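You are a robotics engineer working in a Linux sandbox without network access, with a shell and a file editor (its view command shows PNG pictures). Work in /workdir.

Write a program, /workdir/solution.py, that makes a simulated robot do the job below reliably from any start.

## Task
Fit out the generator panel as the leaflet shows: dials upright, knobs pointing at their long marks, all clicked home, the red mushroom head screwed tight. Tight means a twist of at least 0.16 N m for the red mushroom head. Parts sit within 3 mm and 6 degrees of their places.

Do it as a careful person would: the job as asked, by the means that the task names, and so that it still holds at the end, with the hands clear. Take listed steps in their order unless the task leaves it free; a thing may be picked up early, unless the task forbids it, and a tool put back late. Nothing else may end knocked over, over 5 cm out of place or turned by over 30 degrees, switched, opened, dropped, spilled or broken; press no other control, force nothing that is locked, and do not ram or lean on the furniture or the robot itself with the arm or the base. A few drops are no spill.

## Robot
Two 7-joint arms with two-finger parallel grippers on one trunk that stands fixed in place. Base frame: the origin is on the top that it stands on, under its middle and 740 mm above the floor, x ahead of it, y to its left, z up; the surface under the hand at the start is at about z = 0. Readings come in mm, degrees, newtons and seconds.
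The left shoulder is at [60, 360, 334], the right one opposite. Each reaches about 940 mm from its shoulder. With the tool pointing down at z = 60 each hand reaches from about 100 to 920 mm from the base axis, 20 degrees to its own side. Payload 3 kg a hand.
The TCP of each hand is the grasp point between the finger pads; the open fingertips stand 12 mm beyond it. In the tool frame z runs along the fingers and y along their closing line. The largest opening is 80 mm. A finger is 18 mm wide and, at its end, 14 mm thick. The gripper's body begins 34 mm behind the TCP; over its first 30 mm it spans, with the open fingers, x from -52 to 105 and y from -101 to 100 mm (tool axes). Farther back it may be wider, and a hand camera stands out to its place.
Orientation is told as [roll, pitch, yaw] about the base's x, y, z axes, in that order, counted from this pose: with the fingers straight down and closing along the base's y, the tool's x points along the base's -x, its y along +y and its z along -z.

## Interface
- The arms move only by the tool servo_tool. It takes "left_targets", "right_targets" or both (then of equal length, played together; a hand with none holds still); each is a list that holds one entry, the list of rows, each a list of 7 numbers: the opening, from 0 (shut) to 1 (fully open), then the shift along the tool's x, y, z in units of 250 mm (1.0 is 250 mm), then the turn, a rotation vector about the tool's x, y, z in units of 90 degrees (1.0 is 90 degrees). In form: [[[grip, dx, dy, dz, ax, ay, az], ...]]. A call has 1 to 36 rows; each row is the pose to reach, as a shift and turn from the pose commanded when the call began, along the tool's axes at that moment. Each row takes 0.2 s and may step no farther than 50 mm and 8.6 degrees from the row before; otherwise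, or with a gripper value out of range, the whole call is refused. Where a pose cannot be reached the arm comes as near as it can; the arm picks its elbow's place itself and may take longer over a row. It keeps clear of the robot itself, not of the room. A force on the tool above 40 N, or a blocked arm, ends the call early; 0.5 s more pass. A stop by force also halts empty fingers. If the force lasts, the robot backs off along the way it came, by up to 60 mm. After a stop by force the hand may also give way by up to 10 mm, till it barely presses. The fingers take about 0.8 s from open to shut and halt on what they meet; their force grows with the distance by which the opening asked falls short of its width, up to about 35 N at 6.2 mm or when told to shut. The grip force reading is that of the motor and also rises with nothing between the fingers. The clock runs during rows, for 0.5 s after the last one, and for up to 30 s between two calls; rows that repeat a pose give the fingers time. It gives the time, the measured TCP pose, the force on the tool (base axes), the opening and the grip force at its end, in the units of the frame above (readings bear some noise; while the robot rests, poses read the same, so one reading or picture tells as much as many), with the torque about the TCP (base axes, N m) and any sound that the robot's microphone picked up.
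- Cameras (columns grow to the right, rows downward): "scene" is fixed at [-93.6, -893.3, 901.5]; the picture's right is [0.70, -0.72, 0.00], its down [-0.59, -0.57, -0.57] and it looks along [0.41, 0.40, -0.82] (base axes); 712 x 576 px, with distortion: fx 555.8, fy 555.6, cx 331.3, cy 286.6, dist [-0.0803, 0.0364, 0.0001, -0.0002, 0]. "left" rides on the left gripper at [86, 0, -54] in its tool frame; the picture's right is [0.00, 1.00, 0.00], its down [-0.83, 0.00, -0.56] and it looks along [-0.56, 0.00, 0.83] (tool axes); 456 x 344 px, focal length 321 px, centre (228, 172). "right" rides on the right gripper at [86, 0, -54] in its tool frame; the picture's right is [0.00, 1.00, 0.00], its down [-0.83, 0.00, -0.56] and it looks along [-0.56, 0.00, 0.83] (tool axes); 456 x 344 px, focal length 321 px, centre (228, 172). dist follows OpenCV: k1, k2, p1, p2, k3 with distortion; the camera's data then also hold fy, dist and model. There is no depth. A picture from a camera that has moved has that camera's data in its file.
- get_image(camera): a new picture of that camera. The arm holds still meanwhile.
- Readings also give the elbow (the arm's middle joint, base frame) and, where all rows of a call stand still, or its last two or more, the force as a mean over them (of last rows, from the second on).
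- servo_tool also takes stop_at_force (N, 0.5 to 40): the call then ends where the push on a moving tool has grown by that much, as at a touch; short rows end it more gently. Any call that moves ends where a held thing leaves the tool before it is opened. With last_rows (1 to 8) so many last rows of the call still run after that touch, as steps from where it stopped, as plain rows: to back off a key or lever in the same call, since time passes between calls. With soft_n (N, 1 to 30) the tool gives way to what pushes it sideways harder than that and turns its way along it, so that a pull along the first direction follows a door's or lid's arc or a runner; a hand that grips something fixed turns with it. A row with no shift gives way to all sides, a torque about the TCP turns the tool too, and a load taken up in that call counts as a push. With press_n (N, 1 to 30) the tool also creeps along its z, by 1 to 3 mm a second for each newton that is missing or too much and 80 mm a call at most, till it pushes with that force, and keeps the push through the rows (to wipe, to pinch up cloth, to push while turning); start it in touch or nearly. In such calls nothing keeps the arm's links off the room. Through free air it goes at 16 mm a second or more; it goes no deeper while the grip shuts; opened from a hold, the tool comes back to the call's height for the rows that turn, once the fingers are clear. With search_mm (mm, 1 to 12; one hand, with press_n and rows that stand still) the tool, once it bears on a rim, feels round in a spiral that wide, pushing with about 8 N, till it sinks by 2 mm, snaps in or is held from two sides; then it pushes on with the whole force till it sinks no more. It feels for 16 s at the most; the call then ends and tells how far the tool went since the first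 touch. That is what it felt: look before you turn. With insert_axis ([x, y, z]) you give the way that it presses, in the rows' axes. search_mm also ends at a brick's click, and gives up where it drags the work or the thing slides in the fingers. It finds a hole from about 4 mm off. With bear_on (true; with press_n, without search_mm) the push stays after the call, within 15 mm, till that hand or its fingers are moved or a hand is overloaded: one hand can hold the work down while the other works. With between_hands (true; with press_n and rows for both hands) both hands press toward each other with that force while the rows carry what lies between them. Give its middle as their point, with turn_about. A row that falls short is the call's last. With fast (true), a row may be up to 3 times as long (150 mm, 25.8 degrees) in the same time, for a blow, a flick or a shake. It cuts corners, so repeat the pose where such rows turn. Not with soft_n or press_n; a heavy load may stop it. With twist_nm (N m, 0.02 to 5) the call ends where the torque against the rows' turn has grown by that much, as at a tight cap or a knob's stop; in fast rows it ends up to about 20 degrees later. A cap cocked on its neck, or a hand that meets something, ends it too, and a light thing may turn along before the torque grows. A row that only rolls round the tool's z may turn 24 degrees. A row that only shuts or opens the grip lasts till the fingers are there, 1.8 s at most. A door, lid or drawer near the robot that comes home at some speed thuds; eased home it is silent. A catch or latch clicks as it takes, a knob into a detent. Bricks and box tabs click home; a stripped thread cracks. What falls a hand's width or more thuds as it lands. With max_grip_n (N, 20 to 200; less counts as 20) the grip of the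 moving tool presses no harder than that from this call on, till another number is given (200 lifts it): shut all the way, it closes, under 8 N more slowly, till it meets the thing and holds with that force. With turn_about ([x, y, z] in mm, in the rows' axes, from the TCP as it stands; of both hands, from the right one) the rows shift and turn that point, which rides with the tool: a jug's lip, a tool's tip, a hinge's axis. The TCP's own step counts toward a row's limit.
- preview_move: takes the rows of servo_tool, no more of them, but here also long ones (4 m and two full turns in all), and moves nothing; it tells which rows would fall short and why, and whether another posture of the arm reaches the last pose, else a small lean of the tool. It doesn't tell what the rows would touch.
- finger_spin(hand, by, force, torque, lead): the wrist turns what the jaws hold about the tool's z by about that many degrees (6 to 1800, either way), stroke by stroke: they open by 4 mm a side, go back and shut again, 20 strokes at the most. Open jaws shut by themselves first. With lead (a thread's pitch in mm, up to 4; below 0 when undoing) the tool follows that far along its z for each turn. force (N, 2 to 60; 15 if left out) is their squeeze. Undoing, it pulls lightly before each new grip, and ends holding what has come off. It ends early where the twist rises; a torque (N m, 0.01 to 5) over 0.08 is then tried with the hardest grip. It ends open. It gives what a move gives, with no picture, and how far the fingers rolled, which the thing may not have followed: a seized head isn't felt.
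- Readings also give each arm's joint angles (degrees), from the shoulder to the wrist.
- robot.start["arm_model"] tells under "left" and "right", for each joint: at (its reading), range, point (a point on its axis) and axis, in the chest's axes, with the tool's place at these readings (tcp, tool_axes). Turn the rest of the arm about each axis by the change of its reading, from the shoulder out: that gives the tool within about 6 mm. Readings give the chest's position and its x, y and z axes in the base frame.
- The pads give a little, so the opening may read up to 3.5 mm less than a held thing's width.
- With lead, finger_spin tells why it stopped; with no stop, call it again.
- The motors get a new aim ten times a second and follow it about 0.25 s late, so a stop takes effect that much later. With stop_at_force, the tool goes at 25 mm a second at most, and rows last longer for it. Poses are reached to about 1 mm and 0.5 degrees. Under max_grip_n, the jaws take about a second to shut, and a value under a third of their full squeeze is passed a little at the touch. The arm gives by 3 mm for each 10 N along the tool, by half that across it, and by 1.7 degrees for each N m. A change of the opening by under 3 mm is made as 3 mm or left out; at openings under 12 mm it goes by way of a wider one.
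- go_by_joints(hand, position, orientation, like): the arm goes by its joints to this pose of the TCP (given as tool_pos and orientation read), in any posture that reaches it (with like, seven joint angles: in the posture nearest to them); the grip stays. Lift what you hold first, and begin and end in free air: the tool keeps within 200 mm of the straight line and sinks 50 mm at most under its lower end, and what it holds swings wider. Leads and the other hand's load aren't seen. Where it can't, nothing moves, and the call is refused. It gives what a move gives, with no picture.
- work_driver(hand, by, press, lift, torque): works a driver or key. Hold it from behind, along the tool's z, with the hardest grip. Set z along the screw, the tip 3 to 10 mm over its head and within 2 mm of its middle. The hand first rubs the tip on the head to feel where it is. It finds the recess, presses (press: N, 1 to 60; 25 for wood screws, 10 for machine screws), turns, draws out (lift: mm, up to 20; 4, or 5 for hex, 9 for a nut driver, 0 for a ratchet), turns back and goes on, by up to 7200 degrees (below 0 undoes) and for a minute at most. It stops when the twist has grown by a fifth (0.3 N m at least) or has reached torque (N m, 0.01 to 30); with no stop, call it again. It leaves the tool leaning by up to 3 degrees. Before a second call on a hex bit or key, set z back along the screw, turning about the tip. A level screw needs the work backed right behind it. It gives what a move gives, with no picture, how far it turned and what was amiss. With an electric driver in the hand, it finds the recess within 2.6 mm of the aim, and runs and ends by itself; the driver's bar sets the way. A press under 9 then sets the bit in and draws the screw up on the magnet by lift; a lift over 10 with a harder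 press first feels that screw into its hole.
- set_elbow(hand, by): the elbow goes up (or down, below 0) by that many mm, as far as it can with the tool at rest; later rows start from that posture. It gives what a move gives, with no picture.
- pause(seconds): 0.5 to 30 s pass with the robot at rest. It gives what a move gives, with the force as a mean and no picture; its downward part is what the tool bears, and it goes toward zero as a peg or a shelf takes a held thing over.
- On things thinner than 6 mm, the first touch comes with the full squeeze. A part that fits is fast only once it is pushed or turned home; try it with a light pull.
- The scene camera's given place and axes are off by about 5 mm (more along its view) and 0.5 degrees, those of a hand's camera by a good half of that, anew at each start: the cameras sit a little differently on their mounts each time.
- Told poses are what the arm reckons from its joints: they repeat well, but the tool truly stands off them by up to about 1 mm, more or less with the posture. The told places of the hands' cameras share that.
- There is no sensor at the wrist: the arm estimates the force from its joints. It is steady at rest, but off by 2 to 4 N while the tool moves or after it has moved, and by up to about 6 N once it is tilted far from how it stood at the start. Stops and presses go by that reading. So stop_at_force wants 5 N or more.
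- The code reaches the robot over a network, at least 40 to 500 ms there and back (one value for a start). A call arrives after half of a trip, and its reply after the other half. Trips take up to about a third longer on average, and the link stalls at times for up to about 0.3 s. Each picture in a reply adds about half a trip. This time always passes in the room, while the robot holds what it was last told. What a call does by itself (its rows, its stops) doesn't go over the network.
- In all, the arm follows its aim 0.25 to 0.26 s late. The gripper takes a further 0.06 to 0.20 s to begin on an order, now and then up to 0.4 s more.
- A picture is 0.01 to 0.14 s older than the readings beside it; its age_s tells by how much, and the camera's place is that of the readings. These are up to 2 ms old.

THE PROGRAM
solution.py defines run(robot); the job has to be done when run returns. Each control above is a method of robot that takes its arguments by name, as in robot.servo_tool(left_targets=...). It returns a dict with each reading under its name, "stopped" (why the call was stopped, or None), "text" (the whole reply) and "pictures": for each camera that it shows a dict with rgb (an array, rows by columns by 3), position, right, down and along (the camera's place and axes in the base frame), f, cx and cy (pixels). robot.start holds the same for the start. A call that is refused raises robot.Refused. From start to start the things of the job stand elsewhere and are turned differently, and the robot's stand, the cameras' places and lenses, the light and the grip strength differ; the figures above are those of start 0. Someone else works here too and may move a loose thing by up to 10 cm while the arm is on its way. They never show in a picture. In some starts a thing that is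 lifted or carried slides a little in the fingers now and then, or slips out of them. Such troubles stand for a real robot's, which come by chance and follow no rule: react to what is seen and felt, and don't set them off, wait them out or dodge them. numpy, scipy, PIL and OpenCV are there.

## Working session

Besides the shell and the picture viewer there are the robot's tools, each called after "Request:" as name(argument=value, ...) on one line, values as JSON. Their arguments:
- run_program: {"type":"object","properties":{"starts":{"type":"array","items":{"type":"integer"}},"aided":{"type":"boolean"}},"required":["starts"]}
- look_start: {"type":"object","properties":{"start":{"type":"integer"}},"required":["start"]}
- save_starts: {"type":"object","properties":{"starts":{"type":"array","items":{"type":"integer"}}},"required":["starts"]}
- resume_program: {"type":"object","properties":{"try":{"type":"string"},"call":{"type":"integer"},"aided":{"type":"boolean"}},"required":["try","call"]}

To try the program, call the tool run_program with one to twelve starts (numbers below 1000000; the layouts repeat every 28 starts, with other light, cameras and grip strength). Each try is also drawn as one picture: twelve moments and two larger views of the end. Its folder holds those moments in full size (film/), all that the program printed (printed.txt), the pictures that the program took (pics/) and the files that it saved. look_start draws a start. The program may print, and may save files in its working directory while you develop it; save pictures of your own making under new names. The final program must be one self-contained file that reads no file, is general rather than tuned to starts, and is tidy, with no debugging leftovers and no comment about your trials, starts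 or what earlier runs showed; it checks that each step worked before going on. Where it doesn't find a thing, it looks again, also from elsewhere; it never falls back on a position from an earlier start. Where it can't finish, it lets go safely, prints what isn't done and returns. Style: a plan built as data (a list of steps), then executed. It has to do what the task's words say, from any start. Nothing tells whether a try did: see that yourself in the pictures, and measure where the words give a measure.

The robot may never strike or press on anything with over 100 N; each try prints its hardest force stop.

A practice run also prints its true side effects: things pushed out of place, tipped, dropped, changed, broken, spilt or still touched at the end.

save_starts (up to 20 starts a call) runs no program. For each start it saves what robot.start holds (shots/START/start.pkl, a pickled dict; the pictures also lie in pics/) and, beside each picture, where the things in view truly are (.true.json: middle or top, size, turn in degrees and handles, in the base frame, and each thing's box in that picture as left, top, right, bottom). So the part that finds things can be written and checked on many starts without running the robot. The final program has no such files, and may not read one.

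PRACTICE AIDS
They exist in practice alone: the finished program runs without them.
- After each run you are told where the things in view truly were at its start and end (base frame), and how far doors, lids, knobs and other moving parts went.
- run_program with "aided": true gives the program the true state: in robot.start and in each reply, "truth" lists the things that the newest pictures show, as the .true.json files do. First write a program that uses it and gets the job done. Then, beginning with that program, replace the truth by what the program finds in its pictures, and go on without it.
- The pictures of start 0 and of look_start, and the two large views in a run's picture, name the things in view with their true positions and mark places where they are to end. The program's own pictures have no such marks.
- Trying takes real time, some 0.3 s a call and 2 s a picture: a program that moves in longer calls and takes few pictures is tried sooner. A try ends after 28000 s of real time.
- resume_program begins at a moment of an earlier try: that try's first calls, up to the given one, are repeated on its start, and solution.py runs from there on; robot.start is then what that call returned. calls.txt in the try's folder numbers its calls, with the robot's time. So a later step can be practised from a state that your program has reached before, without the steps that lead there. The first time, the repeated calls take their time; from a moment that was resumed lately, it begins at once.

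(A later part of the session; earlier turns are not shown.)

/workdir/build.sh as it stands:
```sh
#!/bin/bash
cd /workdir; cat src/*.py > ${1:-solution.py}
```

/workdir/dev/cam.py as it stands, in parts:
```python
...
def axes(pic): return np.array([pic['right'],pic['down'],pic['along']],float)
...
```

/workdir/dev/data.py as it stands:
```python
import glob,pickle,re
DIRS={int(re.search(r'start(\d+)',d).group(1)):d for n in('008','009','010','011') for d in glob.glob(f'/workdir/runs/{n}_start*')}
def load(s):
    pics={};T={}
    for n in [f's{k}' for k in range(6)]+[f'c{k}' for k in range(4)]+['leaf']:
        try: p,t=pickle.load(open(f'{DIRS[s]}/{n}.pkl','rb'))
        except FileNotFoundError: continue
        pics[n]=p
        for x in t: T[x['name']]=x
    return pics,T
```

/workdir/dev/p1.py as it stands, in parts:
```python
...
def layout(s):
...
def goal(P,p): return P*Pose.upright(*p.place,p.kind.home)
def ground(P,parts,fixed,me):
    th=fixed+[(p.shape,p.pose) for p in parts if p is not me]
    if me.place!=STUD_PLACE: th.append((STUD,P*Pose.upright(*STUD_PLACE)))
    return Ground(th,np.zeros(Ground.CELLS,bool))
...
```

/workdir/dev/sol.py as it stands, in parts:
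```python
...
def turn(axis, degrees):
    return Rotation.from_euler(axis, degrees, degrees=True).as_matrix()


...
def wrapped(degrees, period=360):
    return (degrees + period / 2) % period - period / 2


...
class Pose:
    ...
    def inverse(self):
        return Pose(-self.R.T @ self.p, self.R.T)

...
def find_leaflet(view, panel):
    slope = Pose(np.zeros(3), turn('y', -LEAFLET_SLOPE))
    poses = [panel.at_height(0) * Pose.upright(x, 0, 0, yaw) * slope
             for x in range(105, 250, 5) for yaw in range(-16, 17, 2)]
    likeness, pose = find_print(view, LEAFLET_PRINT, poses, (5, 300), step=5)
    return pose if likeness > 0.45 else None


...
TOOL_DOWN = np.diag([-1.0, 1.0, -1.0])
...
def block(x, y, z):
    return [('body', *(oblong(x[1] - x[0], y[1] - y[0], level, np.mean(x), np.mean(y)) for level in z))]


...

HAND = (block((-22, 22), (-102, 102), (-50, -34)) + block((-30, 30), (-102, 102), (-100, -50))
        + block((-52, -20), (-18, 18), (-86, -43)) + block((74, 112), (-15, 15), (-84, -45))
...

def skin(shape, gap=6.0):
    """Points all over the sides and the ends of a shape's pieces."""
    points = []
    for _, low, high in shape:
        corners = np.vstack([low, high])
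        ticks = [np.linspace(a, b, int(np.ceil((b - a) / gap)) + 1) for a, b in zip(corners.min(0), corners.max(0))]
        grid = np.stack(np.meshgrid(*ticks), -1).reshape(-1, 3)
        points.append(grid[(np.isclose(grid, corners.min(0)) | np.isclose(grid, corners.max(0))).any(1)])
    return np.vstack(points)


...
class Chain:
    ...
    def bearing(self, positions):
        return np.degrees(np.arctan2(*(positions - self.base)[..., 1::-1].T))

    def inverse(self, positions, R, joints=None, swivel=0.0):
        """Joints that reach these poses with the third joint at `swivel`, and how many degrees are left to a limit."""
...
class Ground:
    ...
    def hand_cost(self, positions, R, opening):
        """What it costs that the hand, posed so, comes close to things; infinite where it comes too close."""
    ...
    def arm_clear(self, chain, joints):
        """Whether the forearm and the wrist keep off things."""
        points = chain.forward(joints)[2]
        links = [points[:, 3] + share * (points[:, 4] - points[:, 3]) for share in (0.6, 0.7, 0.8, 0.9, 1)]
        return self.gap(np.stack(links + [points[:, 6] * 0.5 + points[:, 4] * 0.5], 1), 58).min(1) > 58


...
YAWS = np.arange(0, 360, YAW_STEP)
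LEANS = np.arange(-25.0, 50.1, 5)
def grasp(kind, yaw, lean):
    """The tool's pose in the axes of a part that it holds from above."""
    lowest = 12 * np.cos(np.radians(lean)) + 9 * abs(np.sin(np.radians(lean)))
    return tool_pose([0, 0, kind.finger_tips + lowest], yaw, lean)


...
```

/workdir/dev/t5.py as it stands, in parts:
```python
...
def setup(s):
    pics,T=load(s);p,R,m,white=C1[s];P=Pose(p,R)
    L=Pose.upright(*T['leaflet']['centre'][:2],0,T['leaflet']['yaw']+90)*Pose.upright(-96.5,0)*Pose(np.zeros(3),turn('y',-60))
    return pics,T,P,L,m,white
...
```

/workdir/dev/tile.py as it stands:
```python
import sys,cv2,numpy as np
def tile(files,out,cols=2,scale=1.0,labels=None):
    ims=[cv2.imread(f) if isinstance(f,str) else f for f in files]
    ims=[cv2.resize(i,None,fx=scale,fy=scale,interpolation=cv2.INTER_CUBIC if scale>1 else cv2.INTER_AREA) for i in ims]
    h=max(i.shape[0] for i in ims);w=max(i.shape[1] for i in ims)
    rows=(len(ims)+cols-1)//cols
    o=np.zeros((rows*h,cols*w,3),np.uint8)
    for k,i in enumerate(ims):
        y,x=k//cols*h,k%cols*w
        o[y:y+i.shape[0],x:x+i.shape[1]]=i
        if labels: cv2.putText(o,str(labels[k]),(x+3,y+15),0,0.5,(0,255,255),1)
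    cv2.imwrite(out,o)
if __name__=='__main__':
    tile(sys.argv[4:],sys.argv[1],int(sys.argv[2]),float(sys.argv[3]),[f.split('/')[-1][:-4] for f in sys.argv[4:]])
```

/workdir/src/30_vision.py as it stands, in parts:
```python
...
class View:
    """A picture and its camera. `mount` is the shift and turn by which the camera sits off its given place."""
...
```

View /workdir/view/a.png

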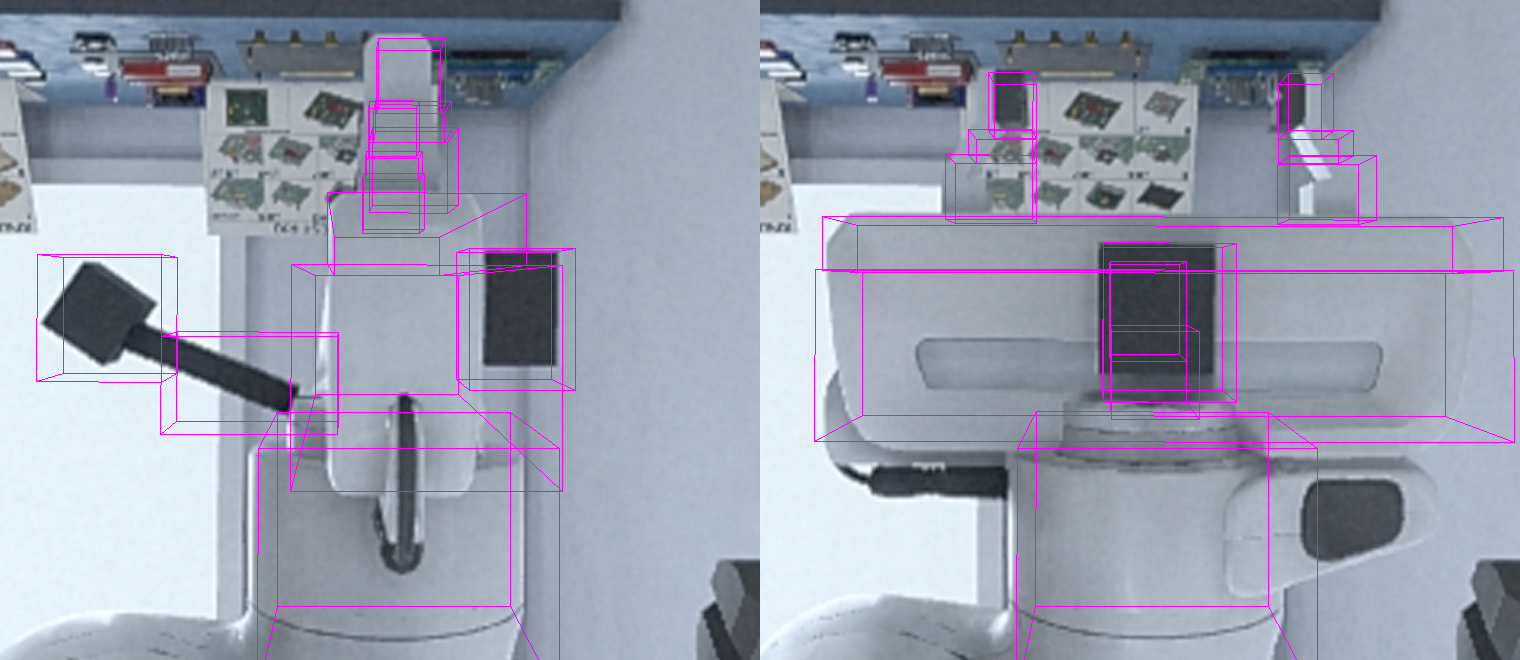

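```bash
cd /workdir; python3 - <<'E'
s=open('src/40_reach.py').read()
i=s.index('HAND = (');j=s.index('def skin')
s=s[:i]+'''HAND = (block((-17, 17), (-102, 102), (-100, -34)) + block((-21, 21), (-65, 65), (-100, -34))
        + block((-28, 28), (-45, 45), (-100, -60)) + block((-52, -20), (-17, 17), (-80, -44))
        + block((86, 102), (-13, 13), (-82, -47)) + block((76, 109), (-13, 13), (-73, -56))
        + block((28, 76), (-4, 4), (-95, -70)) + block((-42, 42), (-42, 42), (-170, -107)))


'''+s[j:]
open('src/40_reach.py','w').write(s)
E
./build.sh dev/sol.py; cd dev; cat > p2.py <<'E'
from p1 import *
import itertools
HARD=[(0,'blue knob'),(1,'yellow lamp'),(1,'blue knob'),(2,'blue knob'),(4,'black button'),(5,'yellow lamp'),(5,'black knob'),(6,'black knob'),(6,'black button'),(12,'blue knob'),(12,'black meter'),(11,'black meter'),(17,'black meter'),(16,'black button'),(18,'black knob'),(21,'black knob'),(22,'blue knob'),(26,'yellow lamp'),(26,'black knob'),(20,'black button'),(27,'black knob'),(9,'black knob')]
def ik2(ch,p,R,q):
    q,room=ch.inverse(p,R,q);q,room=ch.inverse(p,R,q);return q,room
for s,name in HARD[int(sys.argv[1])::2]:
    P,parts,CH,fixed=layout(s)
    for p in parts:
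        if p.name==name: break
        p.pose=goal(P,p)
    g=ground(P,parts,fixed,p);k=p.kind
    yaws=YAWS[YAWS%90==0] if k.square else YAWS
    cand=[];poses=[]
    for y,l,r,up,dx in itertools.product(yaws,LEANS,(-12,0,12),(0,3),(0,)):
        G=grasp(k,y,l);G=Pose(G.p+[0,0,up+abs(r)*.25],turn('z',y)@turn('x',r)@turn('y',l)@TOOL_DOWN)
        cand.append((wrapped(y+p.pose.yaw),l,r,up));poses.append(p.pose*G)
    pos=np.array([x.p for x in poses]);R=np.array([x.R for x in poses]);cand=np.array(cand)
    c=np.concatenate([g.hand_cost(pos[i:i+500],R[i:i+500],k.width+9) for i in range(0,len(R),500)])
    ok=np.isfinite(c);print(s,name,p.pose.p[:2],'hand ok',ok.sum(),'plain',(ok&(cand[:,2]==0)&(cand[:,3]==0)).sum())
    if not ok.any(): continue
    pos,R,cand,c=pos[ok],R[ok],cand[ok],c[ok];c=c+(cand[:,2]!=0)*2+cand[:,3]/3
    for side,ch in CH.items():
        res=[]
        for sw in(0,-40,40,-80,80):
          for q5 in(0,-110,110):
            b=ch.bearing(pos);yaw=np.degrees(np.arctan2(-R[:,0,1],R[:,1,1]))
            q=np.tile([0.,0,sw,150,q5,10 if q5 else 50,0],(len(R),1));q[:,0]=ch.way*b-sw;q[:,6]=ch.way*(b-yaw)
            if q5: q[:,6]-=q5
            lo,r1=ik2(ch,pos,R,q);hi,r2=ik2(ch,pos*[1,1,0]+[0,0,130],R,lo)
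            good=(np.minimum(r1,r2)>1)&g.arm_clear(ch,lo)
            for i in np.flatnonzero(good): res.append((c[i]+(lo[i,4]/60)**2+(sw/60)**2+4/min(r1[i],r2[i])+abs(hi[i]-lo[i]).max()/20,c[i],cand[i],lo[i].round().astype(int),hi[i].round().astype(int)))
        res.sort(key=lambda x:x[0])
        print('    ',side,len(res),*(('%.1f %.1f'%res[0][:2],*res[0][2:]) if res else ()))
E
export OMP_NUM_THREADS=1; (python3 p2.py 0 > /tmp/a.txt &  python3 p2.py 1 > /tmp/b.txt; wait); cat /tmp/a.txt /tmp/b.txt
```

```text
0 blue knob [ 183. -294.] hand ok 11 plain 0
     left 77 5.4 4.0 [-168.5  -25.    12.     3. ] [ 37  57  40 105 -13  23 -98] [  39   40   40  109    4   31 -105]
     right 0
1 blue knob [ 116. -229.] hand ok 173 plain 27
     left 501 2.7 1.0 [17.5 50.   0.   0. ] [ 36  53  40 113  34  34  52] [ 36  35  40 117  43  44  55]
     right 503 3.3 1.0 [85. 50.  0.  0.] [ 74  19   0 164 -11  47   1] [ 76 -10   0 169  -8  71  -4]
4 black button [ 178. -452.] hand ok 7 plain 1
     left 0
     right 4 10.7 7.0 [-82.  50.  12.   3.] [-107   14   40  169   17   47   -4] [-100  -15   40  172   32   73  -13]
5 black knob [ 168. -232.] hand ok 174 plain 2
     left 812 2.9 2.0 [-148.   -5.   12.    0.] [ 80  38   0 122   2   7 -70] [ 80  22   0 126   1  19 -70]
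     right 76 6.2 3.0 [ 99.5  50.  -12.    0. ] [ 72  18   0 165 -39  49  18] [ 76 -11   0 171 -27  68   4]
6 black button [ 143. -488.] hand ok 54 plain 9
     left 0
     right 90 2.4 0.0 [-98.  50.   0.   0.] [-73  13   0 166  24  51   1] [-76 -11   0 170  18  69   8]
12 black meter [ 166. -263.] hand ok 25 plain 4
     left 215 1.8 1.0 [-176.  -20.    0.    0.] [  77   41    0  103   29   43 -122] [  76   31    0  105   26   50 -118]
     right 62 3.7 1.0 [ 4. 50.  0.  0.] [ 26  11   0 168  22  51   1] [ 24 -12   0 171  16  70   7]
17 black meter [ 152. -249.] hand ok 29 plain 4
     left 95 4.1 3.0 [-94. -15. -12.   0.] [ 82  35   0 116  44  21 -51] [ 81  25   0 120  34  27 -41]
     right 68 3.4 1.0 [86. 50.  0.  0.] [ 65  11   0 168 -20  52  -1] [ 67 -11   0 171 -15  70  -7]
18 black knob [ 186. -262.] hand ok 24 plain 0
     left 141 3.8 3.0 [-141.   -5.   12.    0.] [ 78  41   0 115  -5  11 -59] [ 79  27   0 118  -3  22 -61]
     right 8 15.0 6.0 [-133.5  -10.    12.     0. ] [ 30  28  40 172  92 -25 114] [ 19   0  40 163 162 -31  31]
22 blue knob [ 183. -294.] hand ok 13 plain 0
     left 89 4.3 3.0 [-166.5  -20.    12.     0. ] [  78   45    0  103   47   27 -132] [  77   32    0  108   37   34 -122]
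     right 0
26 black knob [ 193. -256.] hand ok 33 plain 0
     left 199 2.9 2.0 [-179.    5.   12.    0.] [ 77  41   0 115 -12  12 -90] [ 78  26   0 119  -7  22 -95]
     right 0
27 black knob [ 182. -275.] hand ok 110 plain 14
     left 617 1.8 1.0 [179.5 -15.    0.    0. ] [  77   46    0   98   22   41 -121] [  76   33    0  101   19   51 -117]
     right 69 3.6 0.0 [82. 50.  0.  0.] [ 53  18   0 166 -31  47   3] [ 57 -12   0 172 -20  69  -9]
1 yellow lamp [ 176. -455.] hand ok 127 plain 25
     left 5 8.4 7.0 [179. -20.  12.   3.] [  65   85   40   32  -19   62 -106] [  61   73   40   44  -17   63 -103]
     right 2 15.8 6.0 [134. -10. -12.   0.] [ -67   19    0  162 -149  -14  -54] [ -61   -1    0  164 -162  -31  -32]
2 blue knob [ 159. -266.] hand ok 59 plain 4
     left 311 3.8 2.0 [-161.  -25.   12.    0.] [  80   41    0  110   61   26 -139] [  79   27    0  116   49   31 -126]
     right 224 4.3 2.0 [71.5 50.  12.   0. ] [ 51  18   0 165 -11  48 -15] [ 53 -10   0 169  -7  71 -19]
5 yellow lamp [ 201. -490.] hand ok 469 plain 70
     left 0
     right 287 5.6 3.0 [-16.5  30.   12.    3. ] [-41   4   0 170  -4  38 -24] [-41 -18   0 171  -3  58 -25]
6 black knob [ 167. -239.] hand ok 112 plain 0
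     left 510 2.9 2.0 [-147.   -5.   12.    0.] [ 80  38   0 120   0   8 -68] [ 80  23   0 124   0  19 -68]
     right 17 11.3 2.0 [-124.5  -10.    12.     0. ] [ 40  28  40 171  94 -25 113] [ 29   1  40 162 161 -31  32]
12 blue knob [ 177. -341.] hand ok 0 plain 0
11 black meter [ 117. -239.] hand ok 8 plain 1
     left 38 4.9 1.0 [53. 50.  0.  0.] [ 80  35   0 119 109  36  33] [ 80  23   0 124 100  34  44]
     right 72 3.2 1.0 [53. 50.  0.  0.] [ 60  11   0 167   6  52   0] [ 59 -11   0 170   5  71   2]
16 black button [ 209. -423.] hand ok 10 plain 2
     left 42 3.0 2.0 [27. 30.  0.  3.] [74 69  0 54 36 56 81] [74 59  0 60 34 60 83]
     right 0
21 black knob [ 191. -297.] hand ok 9 plain 0
     left 67 5.1 4.0 [-167.5  -15.    12.     3. ] [  78   45    0  103   38   24 -125] [  77   32    0  108   30   32 -116]
     right 0
26 yellow lamp [ 168. -446.] hand ok 21 plain 4
     left 0
     right 0
20 black button [ 137. -495.] hand ok 69 plain 12
     left 0
     right 140 2.9 0.0 [-110.   50.    0.    0.] [-80  12   0 167  30  50   0] [-83 -12   0 171  22  69  10]
9 black knob [ 194. -246.] hand ok 59 plain 3
     left 349 1.8 1.0 [-177.    5.    0.    0.] [ 78  41   0 109 -10  29 -90] [ 78  28   0 112  -8  40 -93]
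     right 24 10.8 1.0 [-177.    5.    0.    0.] [ -27   19   40  172 -132   18  -39] [  -7  -17   40  169 -156  -21    8]
```

```bash
cd /workdir; ls runs/012_start1 runs/013_start1 runs/014_start25 runs/017_start25 | grep -v -E 'film|pics|txt|py$' | tr '\n' ' '; tail -n 45 runs/017_start25/solution.py; cd dev; python3 - <<'E'
import pickle,cv2,glob
from tile import tile
F=['012_start1/'+x for x in ()]
fs=sorted(glob.glob('../runs/014_start25/*[023].pkl'))+sorted(glob.glob('../runs/017_start25/[yg][lbm][02].pkl'))[:7]
ims=[pickle.load(open(f,'rb'))[0]['rgb'][...,::-1] for f in fs]
tile(ims,'../view/a.png',4,1,[f.split('/')[-1] for f in fs])
E
```

```text
runs/012_start1: red pil0.pkl red pil1.pkl red pil2.pkl red pil3.pkl red pil4.pkl red pil5.pkl white p0.pkl white p1.pkl white p2.pkl white p3.pkl white p4.pkl white p5.pkl  runs/013_start1: btn0.pkl btn1.pkl btn2.pkl btn3.pkl btn4.pkl btn5.pkl col0.pkl col1.pkl col2.pkl col3.pkl col4.pkl col5.pkl knob0.pkl knob1.pkl knob2.pkl knob3.pkl knob4.pkl knob5.pkl  runs/014_start25: col0.pkl col1.pkl col2.pkl col3.pkl col5.pkl knob0.pkl knob1.pkl knob2.pkl knob3.pkl knob4.pkl knob5.pkl mush0.pkl mush1.pkl mush2.pkl mush3.pkl mush6.pkl  runs/017_start25: bl0.pkl bl2.pkl bl5.pkl gb0.pkl gb2.pkl gb5.pkl gl0.pkl gl2.pkl gl5.pkl gm0.pkl gm2.pkl gm5.pkl rb0.pkl rb2.pkl rb5.pkl yl0.pkl yl2.pkl yl5.pkl     if tag: pickle.dump((r['pictures'][a.side],r.get('truth'),a.p,a.R),open(tag+'.pkl','wb'))
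    for x in r['truth']:
        if x['name']==name: print('   TRUTH',x['centre'],'yaw',x['yaw'],'tilt',x['tilt'],x['foot_top_z'])
def park(robot):
    L=Arm(robot,'left');L.go([L.p[0],L.p[1],480],quiet=True);L.go([450,250,480],quiet=True)
def low(lean): return 12*np.cos(np.radians(lean))+9*np.sin(np.radians(lean))
def jump(a,p,R,q3=0):
    K=Kin(a.robot.start,a.side);az=np.degrees(np.arctan2(p[1]+360,p[0]-60))
    q,e=K.ik(np.array([p],float),R[None],[az,0,q3,150,0,40,az-to_rpy(R)[2]])
    t=time.time();t0=a.r['t']
    a.take(a.robot.go_by_joints(hand=a.side,position=[float(x) for x in p],orientation=[float(x) for x in to_rpy(R)],like=[float(x) for x in q[0]]))
    a.log('jump %s like %s sim %.1f real %.1f'%(np.round(p),np.round(q[0]).astype(int),a.r['t']-t0,time.time()-t))
def run(robot):
    park(robot)
    a=Arm(robot,'right')
    def job(name,tag,xy,yaw,ztip,hole,w,lean,depth,off,yaw2=0):
        print('==',name,off)
        zg=ztip+low(lean);hole=np.add(hole,off)
        jump(a,[*xy,170],rpy(0,lean,yaw))
        a.go([*xy,zg+45],rpy(0,lean,yaw),grip=min(1,(w+16)/80),hold=1,quiet=True)
        tr(a,name,tag+'0')
        a.go([*xy,zg],rpy(0,lean,yaw),hold=1)
        a.go(grip=0,n=1,quiet=True)
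        a.go([*xy,170],hold=0,quiet=True)
        jump(a,[*hole,170],rpy(0,lean,yaw2))
        for k in range(2): a.go([*hole,50+zg+3],rpy(0,lean,yaw2),hold=1,quiet=k==0)
        tr(a,name,tag+'2')
        home=50+zg-depth
        a.go([*a.p[:2],home+3],step=1.5,stop_at_force=12)
        tr(a,name)
        if a.p[2]>home+8:
            r=a.go(n=2,press_n=12,search_mm=4,insert_axis=[float(x) for x in a.R.T@[0,0,-1]]);say(r)
            tr(a,name)
        if a.p[2]<home+8:
            a.go([*a.p[:2],home-8],step=.6,stop_at_force=22)
            tr(a,name)
        a.go(grip=(w+8)/80,n=1)
        a.go([*a.p[:2],170],quiet=True)
        tr(a,name,tag+'5')
    job('yellow pilot lamp','yl',(345,-614),0,27,(325,-292),29,20,24,(1.2,0))
    job('blue pilot lamp','bl',(449,-565),0,27,(325,-408),29,20,24,(0,2))
    job('green pilot lamp','gl',(242,-613),-40,27,(325,-350),29,20,24,(-3,0))
    job('square green pushbutton','gb',(371,-563),16,27,(268,-234),28,28,24,(-1.5,0))
    job('square red pushbutton','rb',(517,-627),9,27,(268,-292),28,28,24,(2,2),3)
    job('grey panel meter','gm',(421,-31),0,33,(390,-316),48,0,30,(2,-1.5),-2)
```

View /workdir/view/a.png

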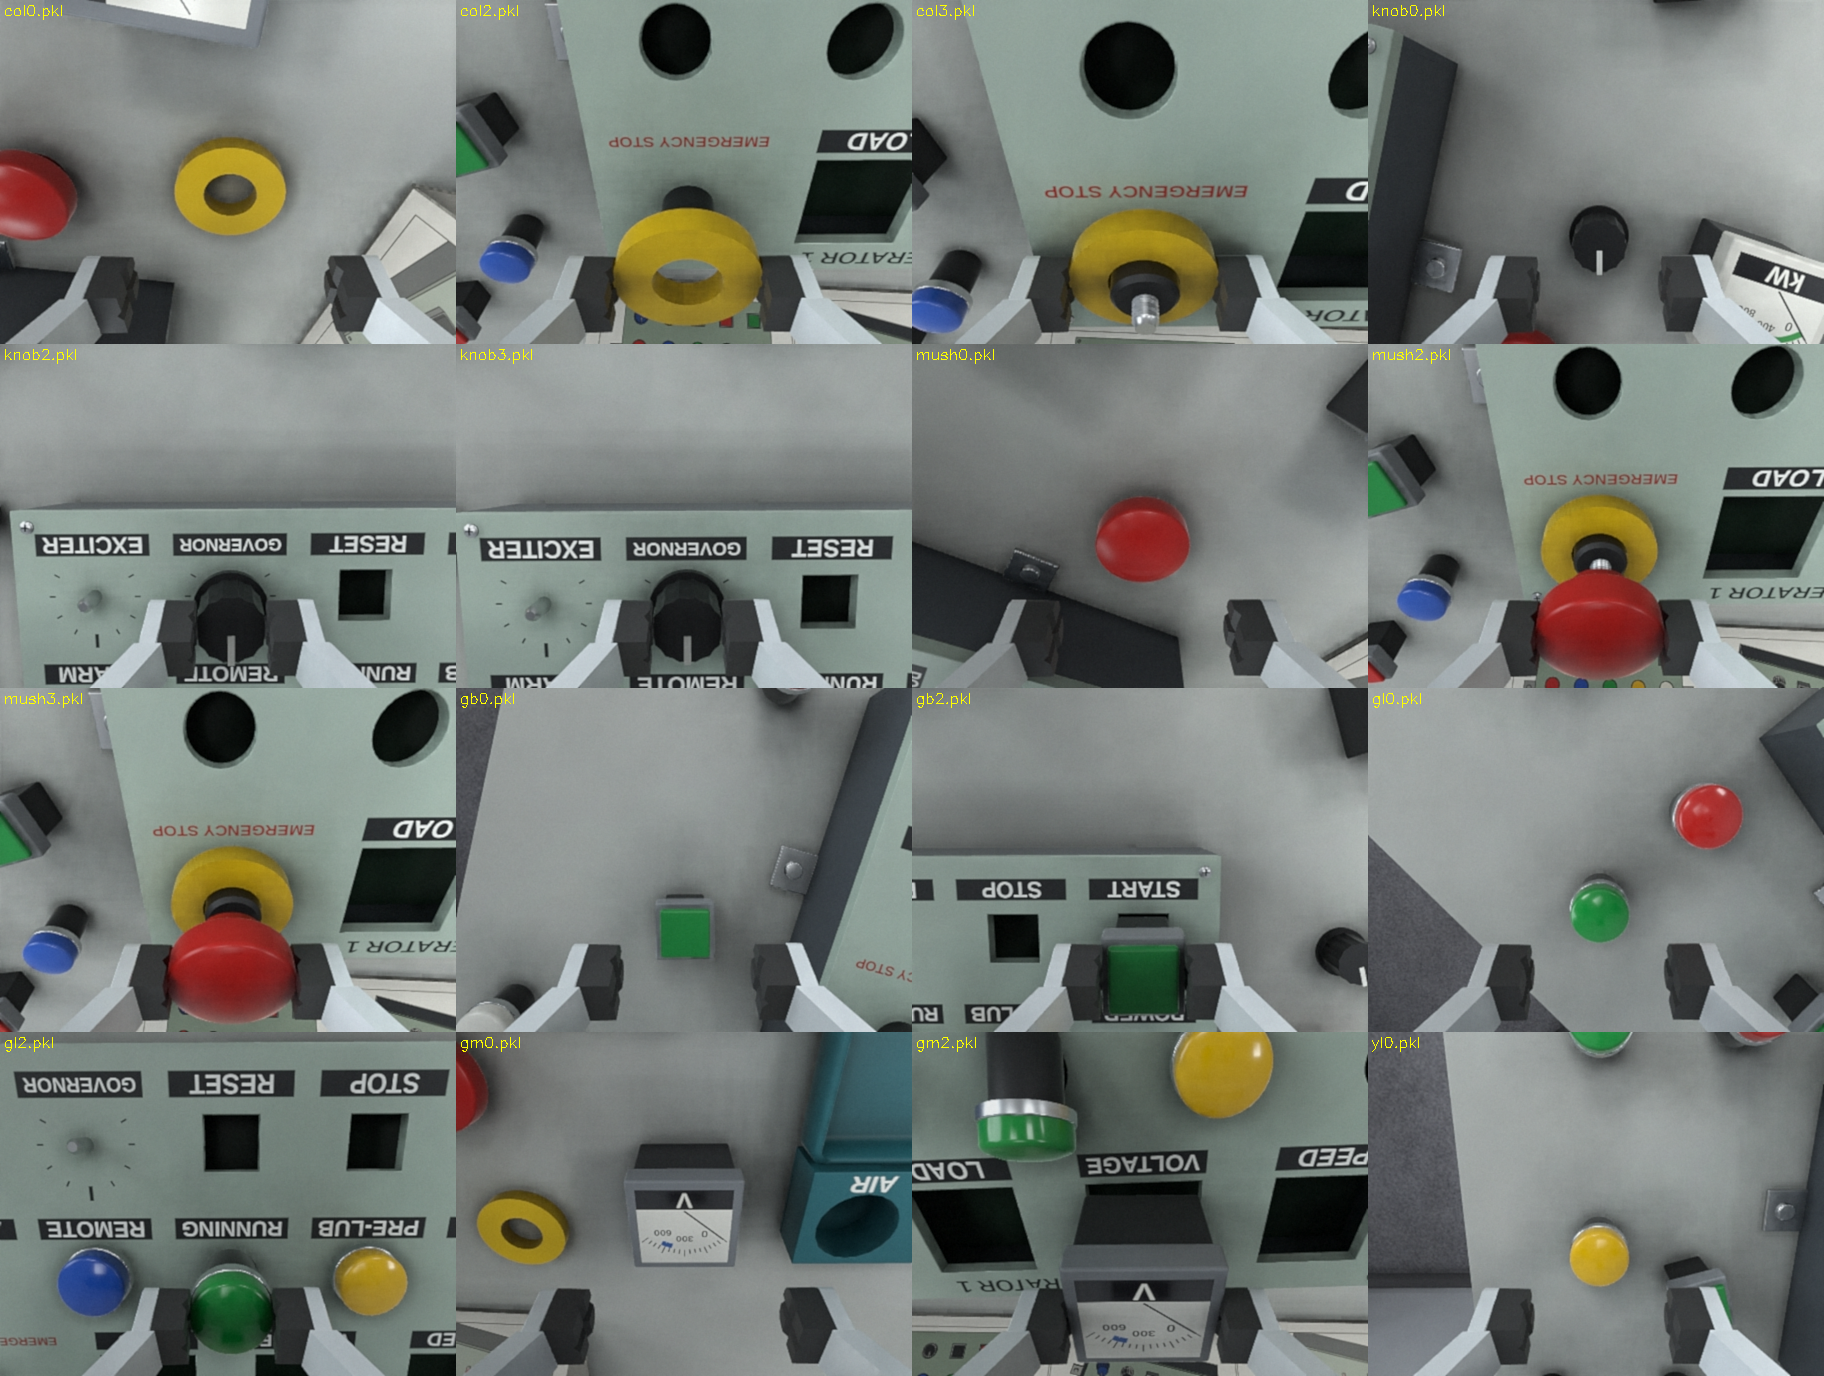

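```bash
cd /workdir; sed -n '/^def run/,$p' runs/014_start25/solution.py; sed -n '/^def run/,$p' runs/015_start25/solution.py; cut -c1-420 runs/015_start25/printed.txt | tail -n 22;  cut -c1-260 runs/014_start25/printed.txt | tail -n 16
```

```text
def run(robot):
    park(robot)
    a=Arm(robot,'right')
    def job(name,tag,xy,yaw,ztip,hole,w,lean,rim,push,end,yaw2=0):
        print('==',name)
        zg=ztip+low(lean)
        jump(a,[*xy,170],rpy(0,lean,yaw))
        a.go([*xy,zg+45],rpy(0,lean,yaw),grip=min(1,(w+16)/80),hold=1,quiet=True)
        tr(a,name,tag+'0')
        a.go([*xy,zg],rpy(0,lean,yaw),hold=1)
        a.go(grip=0,n=1)
        tr(a,name,tag+'1')
        a.go([*xy,170],hold=0,quiet=True)
        jump(a,[*hole,170],rpy(0,lean,yaw2))
        for k in range(2): a.go([*hole,rim+zg+4],rpy(0,lean,yaw2),hold=1)
        tr(a,name,tag+'2')
        a.go([*a.p[:2],zg+end],step=1.2,stop_at_force=7)
        tr(a,name,tag+'3')
        if push:
            a.go(a.p-[0,0,12],step=.7,stop_at_force=push)
            tr(a,name,tag+'4')
    def off(name,tag,w):
        a.go(grip=(w+8)/80,n=1)
        a.go([*a.p[:2],170])
        tr(a,name,tag+'5')
    job('black pointer knob','knob',(295,-114),15,5,(268,-408),25,28,66,22,48)
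    off('black pointer knob','knob',25)
    job('yellow stop collar','col',(451,-124),-80,2.5,(390,-462),48,0,76,0,48)
    off('yellow stop collar','col',48)
    job('red mushroom head','mush',(366,-134),-60,8,(390,-462),40,0,76,0,55)
    r=robot.finger_spin(hand='right',by=720,lead=1.25,force=20,torque=0.2);a.take(r);a.log('spin');say(r)
    tr(a,'red mushroom head','mush6')
def run(robot):
    a=Arm(robot,'right')
    for k in range(5):
        r=robot.finger_spin(hand='right',by=360,lead=1.25,force=20,torque=0.25);a.take(r);a.log('spin');say(r);print(r['t'],r['right_ft_torque'],[k for k in r if not k.startswith(('left','right'))])
        tr(a,'red mushroom head','mush%d'%k)
    print(r['text'])
left_contact_force: [-0.6, 0.5, -0.2]
left_mean force: [-0.57, 0.44, -0.16]
left_ft_torque: [0.13, -0.09, -0.2]
left_gripper_width: 80.1
left_gripper_force: 0.0
left_joint angles: [20.3, -27.6, -3.6, 124.6, -1.6, 83.0, 17.4]
left_elbow: [-7.1, 389.9, 652.0]
right_tool_pos: [390.4, -461.7, 88.3]
right_orientation: [0.5, -1.1, 59.8]
right_contact_force: [-2.0, -2.5, -0.1]
right_mean force: [-2.02, -2.45, -0.02]
right_ft_torque: [0.22, -0.18, -0.03]
right_gripper_width: 59.8
right_gripper_force: 0.0
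right_joint angles: [-11.0, 0.8, -5.5, 165.4, 5.3, 14.2, -81.5]
right_elbow: [142.9, -384.0, 649.0]
chest position: [0.3, -0.1, 334.1]
chest axes: [[1.0, 0.0, 0.0], [0.0, 1.0, 0.0], [0.0, 0.0, 1.0]]
stops so far: 1, the hardest at 40 N
fingers rolled: 2.0
strokes: 2
stopped: the twist at the wrist rose to the torque asked for
   TRUTH [390.0, -462.0, 55.0] yaw -22.0 tilt 0 [50.0, 59.0]
== red mushroom head
jump [ 366 -134  170] like [ 36 -11   0 159   0  32  96] sim 4.5 real 4.4 -> [ 365.9 -133.6  170. ] [ -0.2  -0.2 -60. ] q [ 34 -11   3 159   1  32  96] F [-2.2 -1.1 -2.4] w 55.6  
   TRUTH [366.0, -134.0, 13.0] yaw -76.0 tilt 0 [0.0, 26.0]
[ 366. -134.   20.]  -> [ 366.5 -133.9   19.9] [  0.2   0.  -59.9] q [ 35  20   1 156  -4   4 100] F [-2.3 -2.1  0.2] w 55.6  
[ 366.5 -133.9   19.9]  -> [ 366.4 -133.8   19.8] [  0.1   0.3 -60.2] q [ 34  20   2 156  -4   4  99] F [-2.1 -2.   0.7] w 39.0  
   TRUTH [366.0, -133.0, 13.0] yaw -76.0 tilt 0 [0.0, 26.0]
jump [ 390 -462  170] like [-17 -17   0 166   0  32 -17] sim 3.8 real 6.6 -> [ 390.  -462.3  169.7] [ 0.  -0.2  0. ] q [-16 -17  -1 166  -1  31 -17] F [-0.9 -0.1 -0.5] w 39.0  
[ 390. -462.  100.]  -> [ 389.7 -461.   100.2] [0.1 0.2 0. ] q [-16  -2  -2 166   0  16 -17] F [-0.5 -1.1 -0.6] w 39.0  
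[ 390. -462.  100.]  -> [ 389.7 -462.5  100.1] [0.1 0.2 0. ] q [-16  -2  -2 166   0  16 -17] F [-0.7 -1.1  0.2] w 39.0  
   TRUTH [389.0, -463.0, 93.0] yaw -16.0 tilt 0 [80.0, 106.0]
[ 389.7 -462.5   75. ] {'stop_at_force': 7} -> [ 390.3 -462.8   93.4] [ 0.1  0.2 -0.1] q [-16   0  -2 166   0  15 -17] F [-0.7 -0.7  0.5] w 39.0 stopped in row 7 (right hand): the force on the tool changed by as muc 
   TRUTH [390.0, -463.0, 86.0] yaw -16.0 tilt 0 [73.0, 99.0]
spin -> [ 390.4 -461.9   90.9] [ 0.3  0.1 -0.2] q [-12   0  -5 166   1  15 -18] F [ 1.2 -1.4 -2. ] w 59.8  
   TEXT: stops so far: 1, the hardest at 40 N | fingers rolled: 720.0 | strokes: 6
   TRUTH [390.0, -462.0, 80.0] yaw -16.0 tilt 0 [67.0, 93.0]
```

```bash
cd /workdir/dev; cat > t10.py <<'E'
from t5 import *
ims=[]
for s in range(28):
    pics,T,P,L,m,white=setup(s)
    if 'leaf' not in pics: continue
    v=View(pics['leaf'],m,white);t=time.time()
    if s<3 or s>25: print(v.origin,v.axes[2])
    F=find_leaflet(v,P)
    print(s,None if F is None else (L.inverse()(F.p)@turn('y',-60).T).round(),None if F is None else round(F.yaw-L.yaw),'%.1fs'%(time.time()-t),end=' | ')
    ims.append(pics['leaf']['rgb'][...,::-1])
tile(ims[:8],'../view/a.png',4,.8)
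E
python3 t10.py
```

```text
[ 362.13 -672.26  191.53] [ 0.7  -0.01 -0.71]
0 None None 0.9s | [ 399.14 -524.98  186.34] [ 0.7   0.   -0.71]
1 None None 0.9s | [ 393.51 -454.71  191.41] [ 0.7   0.01 -0.72]
2 None None 0.9s | 3 None None 0.7s | 4 None None 0.7s | 5 None None 0.8s | 6 None None 0.9s | 7 None None 0.9s | 8 None None 0.8s | 9 None None 0.9s | 10 None None 0.9s | 11 None None 0.9s | 12 None None 0.8s | 13 None None 0.9s | 14 None None 0.8s | 15 None None 0.9s | 16 None None 0.9s | 17 None None 0.9s | 18 None None 0.9s | 19 None None 0.9s | 20 None None 0.9s | 21 None None 0.9s | 22 None None 0.8s | 23 None None 0.8s | 24 None None 0.8s | 25 None None 0.8s | [ 412.73 -541.34  188.73] [ 0.7  -0.   -0.71]
26 None None 0.9s | [ 375.74 -650.98  192.52] [ 0.7  -0.   -0.72]
27 None None 0.8s | 
```

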